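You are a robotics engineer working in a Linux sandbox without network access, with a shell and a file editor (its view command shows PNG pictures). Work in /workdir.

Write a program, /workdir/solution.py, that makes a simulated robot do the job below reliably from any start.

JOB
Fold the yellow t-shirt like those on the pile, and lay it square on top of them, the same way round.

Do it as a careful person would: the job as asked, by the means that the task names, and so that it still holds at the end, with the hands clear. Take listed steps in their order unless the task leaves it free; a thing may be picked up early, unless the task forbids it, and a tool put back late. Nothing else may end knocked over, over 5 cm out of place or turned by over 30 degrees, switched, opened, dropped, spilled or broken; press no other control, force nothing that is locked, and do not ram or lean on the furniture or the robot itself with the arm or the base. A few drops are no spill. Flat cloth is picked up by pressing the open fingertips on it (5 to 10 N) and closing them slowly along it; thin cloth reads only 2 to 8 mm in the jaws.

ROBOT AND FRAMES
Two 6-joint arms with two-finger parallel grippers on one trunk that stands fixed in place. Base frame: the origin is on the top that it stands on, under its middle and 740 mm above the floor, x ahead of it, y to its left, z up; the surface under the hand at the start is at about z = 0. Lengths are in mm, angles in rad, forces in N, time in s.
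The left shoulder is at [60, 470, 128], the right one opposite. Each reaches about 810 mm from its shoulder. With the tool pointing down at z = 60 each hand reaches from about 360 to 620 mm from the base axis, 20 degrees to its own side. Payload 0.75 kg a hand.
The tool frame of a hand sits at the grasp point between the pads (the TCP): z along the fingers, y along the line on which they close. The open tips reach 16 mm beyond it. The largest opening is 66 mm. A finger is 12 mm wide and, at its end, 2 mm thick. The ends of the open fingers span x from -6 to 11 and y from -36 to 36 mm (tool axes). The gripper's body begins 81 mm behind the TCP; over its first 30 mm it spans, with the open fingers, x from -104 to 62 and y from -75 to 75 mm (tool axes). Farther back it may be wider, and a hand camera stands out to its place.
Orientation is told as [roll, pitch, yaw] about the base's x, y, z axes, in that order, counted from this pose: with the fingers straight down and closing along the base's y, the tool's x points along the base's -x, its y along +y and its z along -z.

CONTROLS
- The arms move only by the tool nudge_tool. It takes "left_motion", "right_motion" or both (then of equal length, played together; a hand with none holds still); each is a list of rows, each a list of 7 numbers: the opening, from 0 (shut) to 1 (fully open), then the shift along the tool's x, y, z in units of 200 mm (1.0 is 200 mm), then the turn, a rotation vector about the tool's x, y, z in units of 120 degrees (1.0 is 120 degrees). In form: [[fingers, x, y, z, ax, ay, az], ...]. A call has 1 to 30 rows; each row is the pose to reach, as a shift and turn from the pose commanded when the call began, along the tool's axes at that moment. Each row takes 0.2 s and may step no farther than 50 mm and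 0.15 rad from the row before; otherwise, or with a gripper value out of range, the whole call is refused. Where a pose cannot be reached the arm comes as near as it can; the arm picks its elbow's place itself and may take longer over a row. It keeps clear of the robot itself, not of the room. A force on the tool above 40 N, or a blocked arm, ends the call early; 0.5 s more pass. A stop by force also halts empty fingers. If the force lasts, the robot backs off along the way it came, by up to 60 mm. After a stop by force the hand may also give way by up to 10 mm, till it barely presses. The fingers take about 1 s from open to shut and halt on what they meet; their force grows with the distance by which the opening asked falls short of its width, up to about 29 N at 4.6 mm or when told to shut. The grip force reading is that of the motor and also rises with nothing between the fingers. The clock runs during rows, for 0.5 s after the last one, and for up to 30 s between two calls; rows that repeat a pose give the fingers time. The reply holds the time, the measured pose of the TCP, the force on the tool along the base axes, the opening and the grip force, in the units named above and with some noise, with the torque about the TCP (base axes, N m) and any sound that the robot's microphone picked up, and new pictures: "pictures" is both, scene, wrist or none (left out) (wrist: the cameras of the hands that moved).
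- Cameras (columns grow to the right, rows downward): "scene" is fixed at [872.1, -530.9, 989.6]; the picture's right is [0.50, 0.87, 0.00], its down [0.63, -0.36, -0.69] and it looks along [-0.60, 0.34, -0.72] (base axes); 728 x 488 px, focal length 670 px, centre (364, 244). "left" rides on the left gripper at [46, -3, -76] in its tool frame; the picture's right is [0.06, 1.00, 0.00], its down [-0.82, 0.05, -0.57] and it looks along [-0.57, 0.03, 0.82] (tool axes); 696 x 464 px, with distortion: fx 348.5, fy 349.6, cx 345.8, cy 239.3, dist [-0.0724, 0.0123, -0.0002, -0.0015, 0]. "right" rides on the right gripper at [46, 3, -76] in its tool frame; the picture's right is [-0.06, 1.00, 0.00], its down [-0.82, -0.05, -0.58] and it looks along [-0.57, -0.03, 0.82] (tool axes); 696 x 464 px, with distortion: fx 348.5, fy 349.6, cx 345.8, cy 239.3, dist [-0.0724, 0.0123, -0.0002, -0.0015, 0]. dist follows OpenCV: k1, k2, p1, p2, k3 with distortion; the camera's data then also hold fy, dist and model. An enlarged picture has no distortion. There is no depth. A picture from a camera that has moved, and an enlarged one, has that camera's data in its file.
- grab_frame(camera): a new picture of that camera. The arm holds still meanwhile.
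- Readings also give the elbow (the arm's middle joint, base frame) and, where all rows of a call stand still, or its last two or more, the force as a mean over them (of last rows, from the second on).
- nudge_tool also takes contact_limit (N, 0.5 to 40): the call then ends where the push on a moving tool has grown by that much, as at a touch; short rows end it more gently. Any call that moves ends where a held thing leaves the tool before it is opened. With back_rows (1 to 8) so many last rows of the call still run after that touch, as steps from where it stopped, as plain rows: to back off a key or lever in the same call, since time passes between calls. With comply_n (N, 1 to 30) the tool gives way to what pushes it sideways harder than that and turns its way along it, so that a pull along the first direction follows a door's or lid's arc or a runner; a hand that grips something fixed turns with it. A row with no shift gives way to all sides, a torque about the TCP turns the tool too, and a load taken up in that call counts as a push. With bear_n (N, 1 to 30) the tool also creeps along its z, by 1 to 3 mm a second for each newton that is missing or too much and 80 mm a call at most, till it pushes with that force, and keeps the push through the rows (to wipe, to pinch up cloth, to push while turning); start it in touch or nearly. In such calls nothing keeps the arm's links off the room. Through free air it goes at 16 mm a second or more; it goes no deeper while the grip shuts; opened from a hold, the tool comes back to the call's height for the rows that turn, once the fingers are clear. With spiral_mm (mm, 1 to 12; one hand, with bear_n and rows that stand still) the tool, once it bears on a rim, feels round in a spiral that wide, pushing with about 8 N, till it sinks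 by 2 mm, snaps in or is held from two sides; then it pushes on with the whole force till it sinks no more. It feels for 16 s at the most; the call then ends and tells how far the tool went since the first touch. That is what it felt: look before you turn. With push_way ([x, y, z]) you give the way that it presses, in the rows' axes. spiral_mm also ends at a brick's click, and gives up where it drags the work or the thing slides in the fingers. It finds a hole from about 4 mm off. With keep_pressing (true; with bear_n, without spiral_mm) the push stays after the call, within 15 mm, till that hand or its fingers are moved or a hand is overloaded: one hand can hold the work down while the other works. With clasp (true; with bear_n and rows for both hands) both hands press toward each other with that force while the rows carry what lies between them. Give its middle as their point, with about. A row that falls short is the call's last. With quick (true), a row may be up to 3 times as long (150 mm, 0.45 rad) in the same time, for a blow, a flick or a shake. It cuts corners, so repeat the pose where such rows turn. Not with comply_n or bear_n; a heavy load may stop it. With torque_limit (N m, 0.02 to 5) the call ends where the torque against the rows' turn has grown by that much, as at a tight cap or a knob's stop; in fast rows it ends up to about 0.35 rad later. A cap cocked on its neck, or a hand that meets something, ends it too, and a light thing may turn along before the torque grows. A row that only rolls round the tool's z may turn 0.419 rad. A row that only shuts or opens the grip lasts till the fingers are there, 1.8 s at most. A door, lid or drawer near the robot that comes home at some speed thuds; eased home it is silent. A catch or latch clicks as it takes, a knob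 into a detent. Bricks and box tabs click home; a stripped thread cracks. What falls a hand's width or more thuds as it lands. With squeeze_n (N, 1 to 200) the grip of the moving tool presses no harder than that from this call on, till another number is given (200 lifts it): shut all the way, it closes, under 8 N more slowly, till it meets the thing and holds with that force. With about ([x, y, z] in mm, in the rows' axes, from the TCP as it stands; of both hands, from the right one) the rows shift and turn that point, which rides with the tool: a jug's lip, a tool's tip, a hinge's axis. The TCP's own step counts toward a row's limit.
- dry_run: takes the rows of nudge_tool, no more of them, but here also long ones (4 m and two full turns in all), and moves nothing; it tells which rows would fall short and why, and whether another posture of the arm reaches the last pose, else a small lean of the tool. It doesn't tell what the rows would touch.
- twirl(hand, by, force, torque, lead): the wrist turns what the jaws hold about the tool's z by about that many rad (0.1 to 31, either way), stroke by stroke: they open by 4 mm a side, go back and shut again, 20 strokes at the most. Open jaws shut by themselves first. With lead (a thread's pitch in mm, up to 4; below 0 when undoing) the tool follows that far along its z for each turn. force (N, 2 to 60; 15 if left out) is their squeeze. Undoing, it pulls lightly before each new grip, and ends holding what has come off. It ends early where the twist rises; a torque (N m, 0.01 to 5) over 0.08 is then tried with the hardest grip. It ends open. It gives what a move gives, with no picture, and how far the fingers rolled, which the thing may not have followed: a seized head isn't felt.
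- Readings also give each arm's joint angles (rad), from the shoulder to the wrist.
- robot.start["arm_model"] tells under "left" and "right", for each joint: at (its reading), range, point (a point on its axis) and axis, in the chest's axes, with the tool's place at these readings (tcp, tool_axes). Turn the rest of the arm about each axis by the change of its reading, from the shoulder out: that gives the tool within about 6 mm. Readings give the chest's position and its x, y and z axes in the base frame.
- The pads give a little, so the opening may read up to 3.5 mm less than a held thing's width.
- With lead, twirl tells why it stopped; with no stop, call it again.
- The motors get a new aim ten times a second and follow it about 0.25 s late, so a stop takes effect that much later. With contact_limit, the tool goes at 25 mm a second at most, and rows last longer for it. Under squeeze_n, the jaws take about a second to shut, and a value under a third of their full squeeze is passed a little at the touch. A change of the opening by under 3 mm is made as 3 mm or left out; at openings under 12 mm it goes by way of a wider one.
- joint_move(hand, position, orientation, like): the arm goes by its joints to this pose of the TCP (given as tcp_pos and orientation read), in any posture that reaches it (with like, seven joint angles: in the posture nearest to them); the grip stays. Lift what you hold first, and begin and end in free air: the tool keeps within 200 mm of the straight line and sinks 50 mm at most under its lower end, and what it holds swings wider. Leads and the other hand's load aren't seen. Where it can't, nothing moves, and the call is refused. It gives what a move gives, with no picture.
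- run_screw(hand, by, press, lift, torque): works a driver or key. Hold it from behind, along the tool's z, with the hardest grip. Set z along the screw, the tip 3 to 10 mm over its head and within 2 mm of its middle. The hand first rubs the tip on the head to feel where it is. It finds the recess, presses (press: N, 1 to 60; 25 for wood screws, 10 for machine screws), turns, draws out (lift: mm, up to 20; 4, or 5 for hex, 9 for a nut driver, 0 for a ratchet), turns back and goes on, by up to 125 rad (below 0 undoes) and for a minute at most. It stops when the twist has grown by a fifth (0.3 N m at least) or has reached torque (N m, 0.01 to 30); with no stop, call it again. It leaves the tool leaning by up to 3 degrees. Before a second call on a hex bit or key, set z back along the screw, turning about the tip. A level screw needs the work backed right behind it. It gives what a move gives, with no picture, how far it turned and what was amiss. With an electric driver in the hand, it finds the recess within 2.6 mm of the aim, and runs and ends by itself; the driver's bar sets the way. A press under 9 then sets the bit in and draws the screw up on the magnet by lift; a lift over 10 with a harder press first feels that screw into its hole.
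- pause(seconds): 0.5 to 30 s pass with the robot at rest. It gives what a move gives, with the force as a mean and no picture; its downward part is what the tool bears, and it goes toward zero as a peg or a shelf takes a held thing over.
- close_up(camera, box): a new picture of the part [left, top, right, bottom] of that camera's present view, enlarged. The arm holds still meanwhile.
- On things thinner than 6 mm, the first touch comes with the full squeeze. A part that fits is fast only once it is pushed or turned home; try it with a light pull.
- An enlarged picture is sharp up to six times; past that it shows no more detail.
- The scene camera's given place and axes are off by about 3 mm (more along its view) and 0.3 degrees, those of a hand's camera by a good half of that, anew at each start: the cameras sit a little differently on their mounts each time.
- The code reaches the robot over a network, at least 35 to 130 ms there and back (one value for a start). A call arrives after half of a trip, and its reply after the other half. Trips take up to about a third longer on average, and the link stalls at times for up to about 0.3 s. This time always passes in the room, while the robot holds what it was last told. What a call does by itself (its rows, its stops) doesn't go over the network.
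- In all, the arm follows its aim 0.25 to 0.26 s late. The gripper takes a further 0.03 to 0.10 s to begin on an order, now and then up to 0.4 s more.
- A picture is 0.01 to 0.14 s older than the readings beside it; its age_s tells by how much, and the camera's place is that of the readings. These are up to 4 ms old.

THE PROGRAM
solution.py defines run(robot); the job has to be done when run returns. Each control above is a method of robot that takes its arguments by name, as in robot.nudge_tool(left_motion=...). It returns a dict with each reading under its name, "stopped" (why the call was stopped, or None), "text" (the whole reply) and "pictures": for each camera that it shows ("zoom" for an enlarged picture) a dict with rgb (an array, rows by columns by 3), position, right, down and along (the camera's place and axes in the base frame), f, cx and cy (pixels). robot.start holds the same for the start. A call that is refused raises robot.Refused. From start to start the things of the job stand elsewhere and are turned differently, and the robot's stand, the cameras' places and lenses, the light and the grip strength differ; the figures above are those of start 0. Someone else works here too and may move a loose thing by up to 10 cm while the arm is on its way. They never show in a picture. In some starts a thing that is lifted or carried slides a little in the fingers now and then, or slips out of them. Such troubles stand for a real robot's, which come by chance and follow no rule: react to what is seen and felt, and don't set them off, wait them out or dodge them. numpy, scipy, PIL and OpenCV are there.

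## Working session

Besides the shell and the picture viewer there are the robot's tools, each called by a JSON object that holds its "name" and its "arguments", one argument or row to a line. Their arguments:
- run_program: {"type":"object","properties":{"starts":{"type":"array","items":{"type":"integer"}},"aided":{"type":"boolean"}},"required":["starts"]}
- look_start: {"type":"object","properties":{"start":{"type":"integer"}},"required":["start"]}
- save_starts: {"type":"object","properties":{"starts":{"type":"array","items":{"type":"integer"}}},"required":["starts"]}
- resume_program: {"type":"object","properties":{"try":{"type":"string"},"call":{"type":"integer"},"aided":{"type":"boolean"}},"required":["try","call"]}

Start 0 reads:
time_s: 0.0
left_tcp_pos: [288.1, 14.8, 224.9]
left_orientation: [0.016, 0.007, -0.005]
left_wrist_force: [-1.1, 1.3, -0.9]
left_torque: [-0.06, -0.03, 0.01]
left_finger_gap: 66.1
left_grasp_force: 0.1
left_joint angles: [1.107, 0.639, 0.0, 0.623, 0.0, 1.897, 1.101]
left_elbow: [161.9, 267.0, 333.1]
right_tcp_pos: [386.5, -410.6, 260.2]
right_orientation: [-0.002, 0.014, 0.001]
right_wrist_force: [-0.6, -0.2, 0.2]
right_torque: [0.03, -0.01, 0.01]
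right_finger_gap: 66.1
right_grasp_force: 0.1
right_joint angles: [0.18, -0.077, 0.0, 1.555, 0.0, 1.679, 0.176]
right_elbow: [95.1, -463.9, 431.9]
chest position: [0.1, -0.0, 128.0]
chest axes: [[1.0, -0.0002, 0.0], [0.0002, 1.0, 0.0], [0.0, 0.0, 1.0]]
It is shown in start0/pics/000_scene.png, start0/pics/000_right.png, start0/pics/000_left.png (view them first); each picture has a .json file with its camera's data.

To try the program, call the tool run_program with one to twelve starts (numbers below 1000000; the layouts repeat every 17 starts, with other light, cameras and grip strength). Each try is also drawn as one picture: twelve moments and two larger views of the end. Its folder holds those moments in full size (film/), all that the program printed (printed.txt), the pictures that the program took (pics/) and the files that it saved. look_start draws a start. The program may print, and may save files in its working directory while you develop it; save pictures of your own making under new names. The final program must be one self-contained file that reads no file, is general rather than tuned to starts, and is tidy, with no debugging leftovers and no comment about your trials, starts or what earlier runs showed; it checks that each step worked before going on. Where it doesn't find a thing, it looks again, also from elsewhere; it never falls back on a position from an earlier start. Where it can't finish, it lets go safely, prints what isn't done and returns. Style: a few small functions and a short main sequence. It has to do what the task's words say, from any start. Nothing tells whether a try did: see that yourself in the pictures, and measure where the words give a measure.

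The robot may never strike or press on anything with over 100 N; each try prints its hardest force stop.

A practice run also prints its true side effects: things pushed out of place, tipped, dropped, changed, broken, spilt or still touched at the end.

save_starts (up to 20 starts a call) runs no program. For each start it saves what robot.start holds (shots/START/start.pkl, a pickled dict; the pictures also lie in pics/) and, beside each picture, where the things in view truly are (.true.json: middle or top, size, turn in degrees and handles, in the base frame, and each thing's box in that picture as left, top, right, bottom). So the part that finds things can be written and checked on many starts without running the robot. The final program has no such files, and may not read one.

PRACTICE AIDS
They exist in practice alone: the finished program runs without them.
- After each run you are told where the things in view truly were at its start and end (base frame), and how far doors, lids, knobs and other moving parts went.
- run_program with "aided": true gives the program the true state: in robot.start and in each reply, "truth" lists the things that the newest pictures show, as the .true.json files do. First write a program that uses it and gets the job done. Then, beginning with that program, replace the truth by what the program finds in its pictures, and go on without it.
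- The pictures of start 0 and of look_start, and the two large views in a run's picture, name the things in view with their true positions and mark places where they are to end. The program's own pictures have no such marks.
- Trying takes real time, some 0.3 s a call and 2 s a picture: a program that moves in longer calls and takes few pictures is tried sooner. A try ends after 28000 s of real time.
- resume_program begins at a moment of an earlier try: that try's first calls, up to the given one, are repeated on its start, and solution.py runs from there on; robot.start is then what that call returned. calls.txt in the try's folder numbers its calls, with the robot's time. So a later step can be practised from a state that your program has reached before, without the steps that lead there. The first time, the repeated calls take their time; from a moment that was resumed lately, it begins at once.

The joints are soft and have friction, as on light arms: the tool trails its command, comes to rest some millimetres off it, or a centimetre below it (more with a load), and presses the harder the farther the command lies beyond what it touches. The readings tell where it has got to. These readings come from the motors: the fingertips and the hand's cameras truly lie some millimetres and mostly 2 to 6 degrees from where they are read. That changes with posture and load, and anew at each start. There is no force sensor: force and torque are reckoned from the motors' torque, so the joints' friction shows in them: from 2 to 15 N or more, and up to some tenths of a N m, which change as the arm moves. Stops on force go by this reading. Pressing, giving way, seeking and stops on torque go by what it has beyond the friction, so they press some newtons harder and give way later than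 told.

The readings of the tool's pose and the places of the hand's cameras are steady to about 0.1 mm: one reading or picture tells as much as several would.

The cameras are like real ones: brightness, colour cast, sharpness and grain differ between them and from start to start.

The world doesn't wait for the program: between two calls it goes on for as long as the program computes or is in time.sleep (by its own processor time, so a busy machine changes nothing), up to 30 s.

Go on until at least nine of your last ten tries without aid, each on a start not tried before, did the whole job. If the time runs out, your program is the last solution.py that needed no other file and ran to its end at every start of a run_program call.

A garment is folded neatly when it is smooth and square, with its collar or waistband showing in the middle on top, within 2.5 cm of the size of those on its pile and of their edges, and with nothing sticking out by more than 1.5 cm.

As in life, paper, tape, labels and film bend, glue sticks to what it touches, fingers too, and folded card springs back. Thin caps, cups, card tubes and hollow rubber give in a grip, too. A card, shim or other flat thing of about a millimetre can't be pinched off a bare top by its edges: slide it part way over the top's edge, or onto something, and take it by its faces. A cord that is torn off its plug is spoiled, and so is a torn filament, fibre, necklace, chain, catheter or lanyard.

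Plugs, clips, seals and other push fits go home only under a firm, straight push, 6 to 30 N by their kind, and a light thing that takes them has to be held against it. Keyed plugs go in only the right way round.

```bash
cd /workdir; ls -laR . | head -50; cat start0/pics/*.json; nproc; free -g; python3 -c "import numpy, scipy, cv2, PIL; print(numpy.__version__, scipy.__version__, cv2.__version__)"; pip list 2>/dev/null
```

```text
.:
total 16
drwxr-xr-x  4 agent agent 4096 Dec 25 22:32 .
drwxr-xr-x 22 root  root  4096 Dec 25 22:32 ..
drwxr-xr-x  2 agent agent 4096 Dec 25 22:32 pics
drwxr-xr-x  3 agent agent 4096 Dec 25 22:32 start0

./pics:
total 8
drwxr-xr-x 2 agent agent 4096 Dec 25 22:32 .
drwxr-xr-x 4 agent agent 4096 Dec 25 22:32 ..

./start0:
total 12
drwxr-xr-x 3 agent agent 4096 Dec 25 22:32 .
drwxr-xr-x 4 agent agent 4096 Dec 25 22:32 ..
drwxr-xr-x 2 agent agent 4096 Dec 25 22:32 pics

./start0/pics:
total 1396
drwxr-xr-x 2 agent agent   4096 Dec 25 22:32 .
drwxr-xr-x 3 agent agent   4096 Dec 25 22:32 ..
-rw-r--r-- 1 agent agent    274 Jan  1  1970 000_left.json
-rw-r--r-- 1 agent agent 454807 Jan  1  1970 000_left.png
-rw-r--r-- 1 agent agent    278 Jan  1  1970 000_right.json
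-rw-r--r-- 1 agent agent 423648 Jan  1  1970 000_right.png
-rw-r--r-- 1 agent agent    192 Jan  1  1970 000_scene.json
-rw-r--r-- 1 agent agent 521553 Jan  1  1970 000_scene.png
{"position": [241.7, 11.4, 300.7], "right": [-0.0546, 0.9984, 0.0157], "down": [0.8221, 0.0361, 0.5681], "along": [0.5666, 0.0439, -0.8228], "f": 348.5, "cx": 345.8, "cy": 239.3, "fy": 349.6, "dist": [-0.0724, 0.0123, -0.0002, -0.0015, 0], "model": "radial", "age_s": 0.028}{"position": [341.8, -408.0, 337.8], "right": [0.0575, 0.9983, -0.0037], "down": [0.8255, -0.0454, 0.5626], "along": [0.5615, -0.0354, -0.8267], "f": 348.5, "cx": 345.8, "cy": 239.3, "fy": 349.6, "dist": [-0.0724, 0.0123, -0.0002, -0.0015, 0], "model": "radial", "age_s": 0.035}{"position": [872.1, -530.9, 989.6], "right": [0.4981, 0.8671, 0.0], "down": [0.6267, -0.36, -0.6911], "along": [-0.5993, 0.3442, -0.7227], "f": 670.4, "cx": 364.0, "cy": 244.0, "age_s": 0.02}2
               total        used        free      shared  buff/cache   available
Mem:               3           0           3           0           0           3
Swap:              0           0           0
2.3.5 1.16.1 4.12.0
```

View /workdir/start0/pics/000_scene.png

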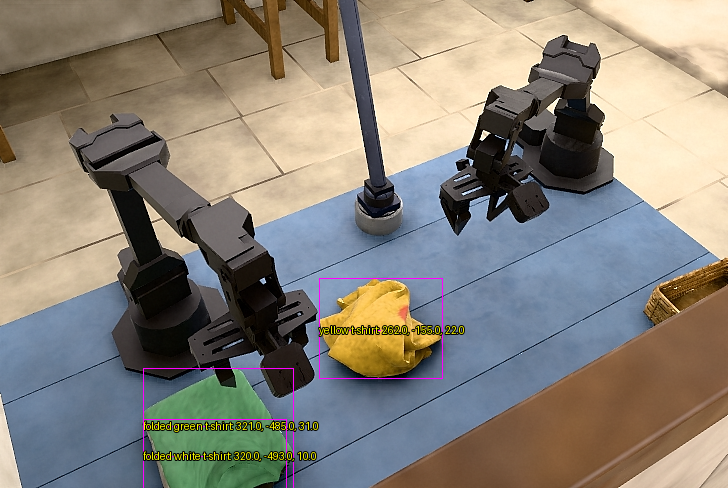

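View /workdir/start0/pics/000_right.png

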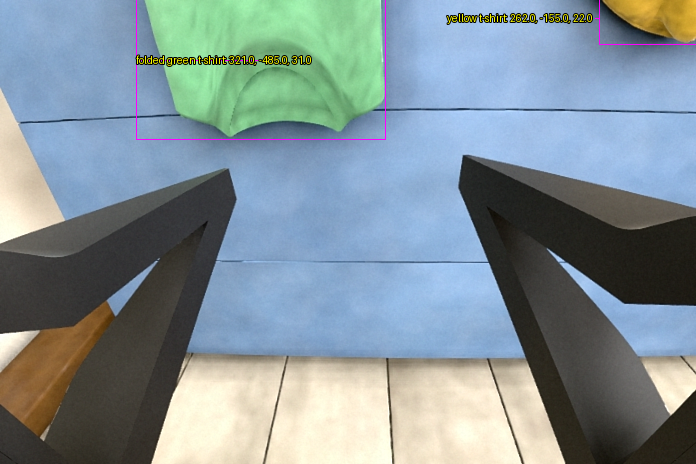

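View /workdir/start0/pics/000_left.png

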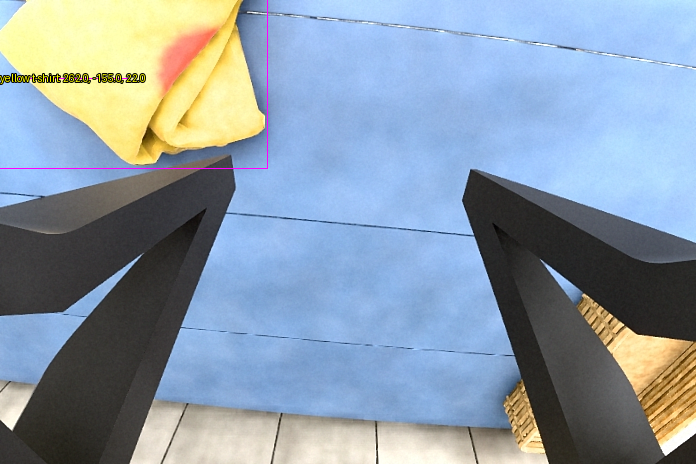

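{"name": "save_starts", "arguments": {
  "starts": [0,1,2,3,4,5,6,7,8,9,10,11,12,13,14,15,16]
}}

```text
shots/0: start.pkl, pics/000_scene.true.json, pics/000_right.true.json, pics/000_left.true.json
shots/1: start.pkl, pics/000_scene.true.json, pics/000_right.true.json, pics/000_left.true.json
shots/2: start.pkl, pics/000_scene.true.json, pics/000_right.true.json, pics/000_left.true.json
shots/3: start.pkl, pics/000_scene.true.json, pics/000_right.true.json, pics/000_left.true.json
shots/4: start.pkl, pics/000_scene.true.json, pics/000_right.true.json, pics/000_left.true.json
shots/5: start.pkl, pics/000_scene.true.json, pics/000_right.true.json, pics/000_left.true.json
shots/6: start.pkl, pics/000_scene.true.json, pics/000_right.true.json, pics/000_left.true.json
shots/7: start.pkl, pics/000_scene.true.json, pics/000_right.true.json, pics/000_left.true.json
shots/8: start.pkl, pics/000_scene.true.json, pics/000_right.true.json, pics/000_left.true.json
shots/9: start.pkl, pics/000_scene.true.json, pics/000_right.true.json, pics/000_left.true.json
shots/10: start.pkl, pics/000_scene.true.json, pics/000_right.true.json, pics/000_left.true.json
shots/11: start.pkl, pics/000_scene.true.json, pics/000_right.true.json, pics/000_left.true.json
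shots/12: start.pkl, pics/000_scene.true.json, pics/000_right.true.json, pics/000_left.true.json
shots/13: start.pkl, pics/000_scene.true.json, pics/000_right.true.json, pics/000_left.true.json
shots/14: start.pkl, pics/000_scene.true.json, pics/000_right.true.json, pics/000_left.true.json
shots/15: start.pkl, pics/000_scene.true.json, pics/000_right.true.json, pics/000_left.true.json
shots/16: start.pkl, pics/000_scene.true.json, pics/000_right.true.json, pics/000_left.true.json
```

```bash
cd /workdir; ls -R shots/0; cat shots/0/pics/*.true.json; echo; python3 -c "
import pickle,pprint
d=pickle.load(open('shots/0/start.pkl','rb'))
for k,v in d.items():
    if k=='pictures':
        for c,p in v.items(): print(c,{a:(b if a!='rgb' else b.shape) for a,b in p.items()})
    else: print(k); pprint.pprint(v,width=200)
"
python3 -c "
import cv2,numpy as np
ims=[cv2.imread(f'shots/{i}/pics/000_scene.png') for i in range(17)]
for i,m in enumerate(ims): cv2.putText(m,str(i),(10,30),0,1,(0,0,255),2)
ims.append(ims[0]*0)
for k in range(3):
    s=ims[6*k:6*k+6]
    cv2.imwrite(f'/tmp/m{k}.png',np.vstack([np.hstack(s[0:2]),np.hstack(s[2:4]),np.hstack(s[4:6])]))
"
```

```text
shots/0:
pics
start.pkl

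shots/0/pics:
000_left.json
000_left.png
000_left.true.json
000_right.json
000_right.png
000_right.true.json
000_scene.json
000_scene.png
000_scene.true.json
{"time_s": 0.0, "things": [{"name": "yellow t-shirt", "centre": [262.0, -155.0, 22.0], "corners": [[323.0, -228.0, 17.0], [327.0, -65.0, 11.0], [147.0, -97.0, 5.0], [185.0, -236.0, 15.0]], "top_z": 65.0, "own_corners": [[236.0, -204.0, 3.0], [261.0, -148.0, 2.0], [325.0, -184.0, 1.0], [156.0, -91.0, 2.0]], "lies_open": 0.22, "neck": [276.0, -99.0, 2.0], "box": [-9, -16, 267, 168]}, {"name": "folded green t-shirt", "centre": [321.0, -485.0, 31.0], "size": [189.0, 229.0, 21.0], "yaw": -89.0, "tilt": 0, "foot_top_z": [21.0, 42.0]}, {"name": "folded white t-shirt", "centre": [320.0, -493.0, 10.0], "size": [189.0, 229.0, 21.0], "yaw": -91.0, "tilt": 0, "foot_top_z": [-2.0, 22.0]}]}{"time_s": 0.0, "things": [{"name": "yellow t-shirt", "centre": [262.0, -155.0, 22.0], "corners": [[323.0, -228.0, 17.0], [327.0, -65.0, 11.0], [147.0, -97.0, 5.0], [185.0, -236.0, 15.0]], "top_z": 65.0, "own_corners": [[236.0, -204.0, 3.0], [261.0, -148.0, 2.0], [325.0, -184.0, 1.0], [156.0, -91.0, 2.0]], "lies_open": 0.22, "neck": [276.0, -99.0, 2.0], "box": [599, -7, 709, 44]}, {"name": "folded green t-shirt", "centre": [321.0, -485.0, 31.0], "size": [189.0, 229.0, 21.0], "yaw": -89.0, "tilt": 0, "foot_top_z": [21.0, 42.0], "box": [136, -16, 385, 139]}, {"name": "folded white t-shirt", "centre": [320.0, -493.0, 10.0], "size": [189.0, 229.0, 21.0], "yaw": -91.0, "tilt": 0, "foot_top_z": [-2.0, 22.0]}]}{"time_s": 0.0, "things": [{"name": "yellow t-shirt", "centre": [262.0, -155.0, 22.0], "corners": [[323.0, -228.0, 17.0], [327.0, -65.0, 11.0], [147.0, -97.0, 5.0], [185.0, -236.0, 15.0]], "top_z": 65.0, "own_corners": [[236.0, -204.0, 3.0], [261.0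, -148.0, 2.0], [325.0, -184.0, 1.0], [156.0, -91.0, 2.0]], "lies_open": 0.22, "neck": [276.0, -99.0, 2.0], "box": [319, 278, 442, 378]}, {"name": "folded green t-shirt", "centre": [321.0, -485.0, 31.0], "size": [189.0, 229.0, 21.0], "yaw": -89.0, "tilt": 0, "foot_top_z": [21.0, 42.0], "box": [143, 368, 293, 488]}, {"name": "folded white t-shirt", "centre": [320.0, -493.0, 10.0], "size": [189.0, 229.0, 21.0], "yaw": -91.0, "tilt": 0, "foot_top_z": [-2.0, 22.0], "box": [143, 419, 286, 488]}]}
stopped
None
text
('time_s: 0.0\n'
 'left_tcp_pos: [288.1, 14.8, 224.9]\n'
 'left_orientation: [0.016, 0.007, -0.005]\n'
 'left_wrist_force: [-1.1, 1.3, -0.9]\n'
 'left_torque: [-0.06, -0.03, 0.01]\n'
 'left_finger_gap: 66.1\n'
 'left_grasp_force: 0.1\n'
 'left_joint angles: [1.107, 0.639, 0.0, 0.623, 0.0, 1.897, 1.101]\n'
 'left_elbow: [161.9, 267.0, 333.1]\n'
 'right_tcp_pos: [386.5, -410.6, 260.2]\n'
 'right_orientation: [-0.002, 0.014, 0.001]\n'
 'right_wrist_force: [-0.6, -0.2, 0.2]\n'
 'right_torque: [0.03, -0.01, 0.01]\n'
 'right_finger_gap: 66.1\n'
 'right_grasp_force: 0.1\n'
 'right_joint angles: [0.18, -0.077, 0.0, 1.555, 0.0, 1.679, 0.176]\n'
 'right_elbow: [95.1, -463.9, 431.9]\n'
 'chest position: [0.1, -0.0, 128.0]\n'
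 'chest axes: [[1.0, -0.0002, 0.0], [0.0002, 1.0, 0.0], [0.0, 0.0, 1.0]]')
time_s
0.0
left_tcp_pos
[288.1, 14.8, 224.9]
left_orientation
[0.016, 0.007, -0.005]
left_wrist_force
[-1.1, 1.3, -0.9]
left_torque
[-0.06, -0.03, 0.01]
left_finger_gap
66.1
left_grasp_force
0.1
left_joint angles
[1.107, 0.639, 0.0, 0.623, 0.0, 1.897, 1.101]
left_elbow
[161.9, 267.0, 333.1]
right_tcp_pos
[386.5, -410.6, 260.2]
right_orientation
[-0.002, 0.014, 0.001]
right_wrist_force
[-0.6, -0.2, 0.2]
right_torque
[0.03, -0.01, 0.01]
right_finger_gap
66.1
right_grasp_force
0.1
right_joint angles
[0.18, -0.077, 0.0, 1.555, 0.0, 1.679, 0.176]
right_elbow
[95.1, -463.9, 431.9]
chest position
[0.1, -0.0, 128.0]
chest axes
[[1.0, -0.0002, 0.0], [0.0002, 1.0, 0.0], [0.0, 0.0, 1.0]]
scene {'position': array([ 872.1, -530.9,  989.6]), 'right': array([0.4981, 0.8671, 0.    ]), 'down': array([ 0.6267, -0.36  , -0.6911]), 'along': array([-0.5993,  0.3442, -0.7227]), 'f': 670.4, 'cx': 364.0, 'cy': 244.0, 'age_s': 0.02, 'rgb': (488, 728, 3)}
right {'position': array([ 341.8, -408. ,  337.8]), 'right': array([ 0.0575,  0.9983, -0.0037]), 'down': array([ 0.8255, -0.0454,  0.5626]), 'along': array([ 0.5615, -0.0354, -0.8267]), 'f': 348.5, 'cx': 345.8, 'cy': 239.3, 'fy': 349.6, 'dist': array([-0.0724,  0.0123, -0.0002, -0.0015,  0.    ]), 'model': 'radial', 'age_s': 0.035, 'rgb': (464, 696, 3)}
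left {'position': array([241.7,  11.4, 300.7]), 'right': array([-0.0546,  0.9984,  0.0157]), 'down': array([0.8221, 0.0361, 0.5681]), 'along': array([ 0.5666,  0.0439, -0.8228]), 'f': 348.5, 'cx': 345.8, 'cy': 239.3, 'fy': 349.6, 'dist': array([-0.0724,  0.0123, -0.0002, -0.0015,  0.    ]), 'model': 'radial', 'age_s': 0.028, 'rgb': (464, 696, 3)}
arm_model
{'left': {'at': [1.10654, 0.63914, 0.0, 0.62256, 0.0007, 1.8977, 1.1006],
          'axis': [[0.0, 0.0, -1.0], [0.8942, 0.4477, 0.0], [0.0, 0.0, 0.0], [0.8942, 0.4477, 0.0], [-0.4265, 0.8518, -0.3042], [0.8943, 0.4475, -0.0006], [0.0084, -0.0155, 0.9998]],
          'point': [[60.0, 470.0, -48.0], [60.0, 470.0, 0.0], [60.0, 470.0, 0.0], [161.5, 267.3, 205.3], [246.8, 96.9, 266.2], [289.4, 11.7, 296.6], [288.6, 13.3, 191.9]],
          'range': [[-3.05433, 3.05433], [-1.81514, 1.22173], [0.0, 0.0], [0.03491, 3.10669], [-3.05433, 3.05433], [-1.8326, 2.19911], [-3.05433, 3.05433]],
          'slides': [False, False, False, False, False, False, False],
          'tcp': [287.8, 14.8, 96.9],
          'tool_axes': [[-1.0, 0.0053, 0.0077], [0.0054, 0.9999, 0.0155], [-0.0076, 0.0155, -0.9999]]},
 'right': {'at': [0.17942, -0.07732, 0.0, 1.55456, 0.00035, 1.67918, 0.1768],
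           'axis': [[0.0, 0.0, 1.0], [-0.1785, 0.9839, 0.0], [0.0, 0.0, 0.0], [-0.1785, 0.9839, 0.0], [0.9796, 0.1777, 0.0936], [-0.1786, 0.9839, 0.0004], [-0.0144, -0.0022, -0.9999]],
           'point': [[60.0, -470.0, -48.0], [60.0, -470.0, 0.0], [60.0, -470.0, 0.0], [95.6, -463.5, 303.7], [291.5, -428.0, 322.5], [389.5, -410.2, 331.8], [388.0, -410.5, 227.1]],
           'range': [[-3.05433, 3.05433], [-1.81514, 1.22173], [0.0, 0.0], [0.03491, 3.10669], [-3.05433, 3.05433], [-1.8326, 2.19911], [-3.05433, 3.05433]],
           'slides': [False, False, False, False, False, False, False],
           'tcp': [386.7, -410.7, 132.1],
           'tool_axes': [[-0.9999, -0.002, 0.0136], [-0.002, 1.0, -0.0022], [-0.0136, -0.0022, -0.9999]]}}
```

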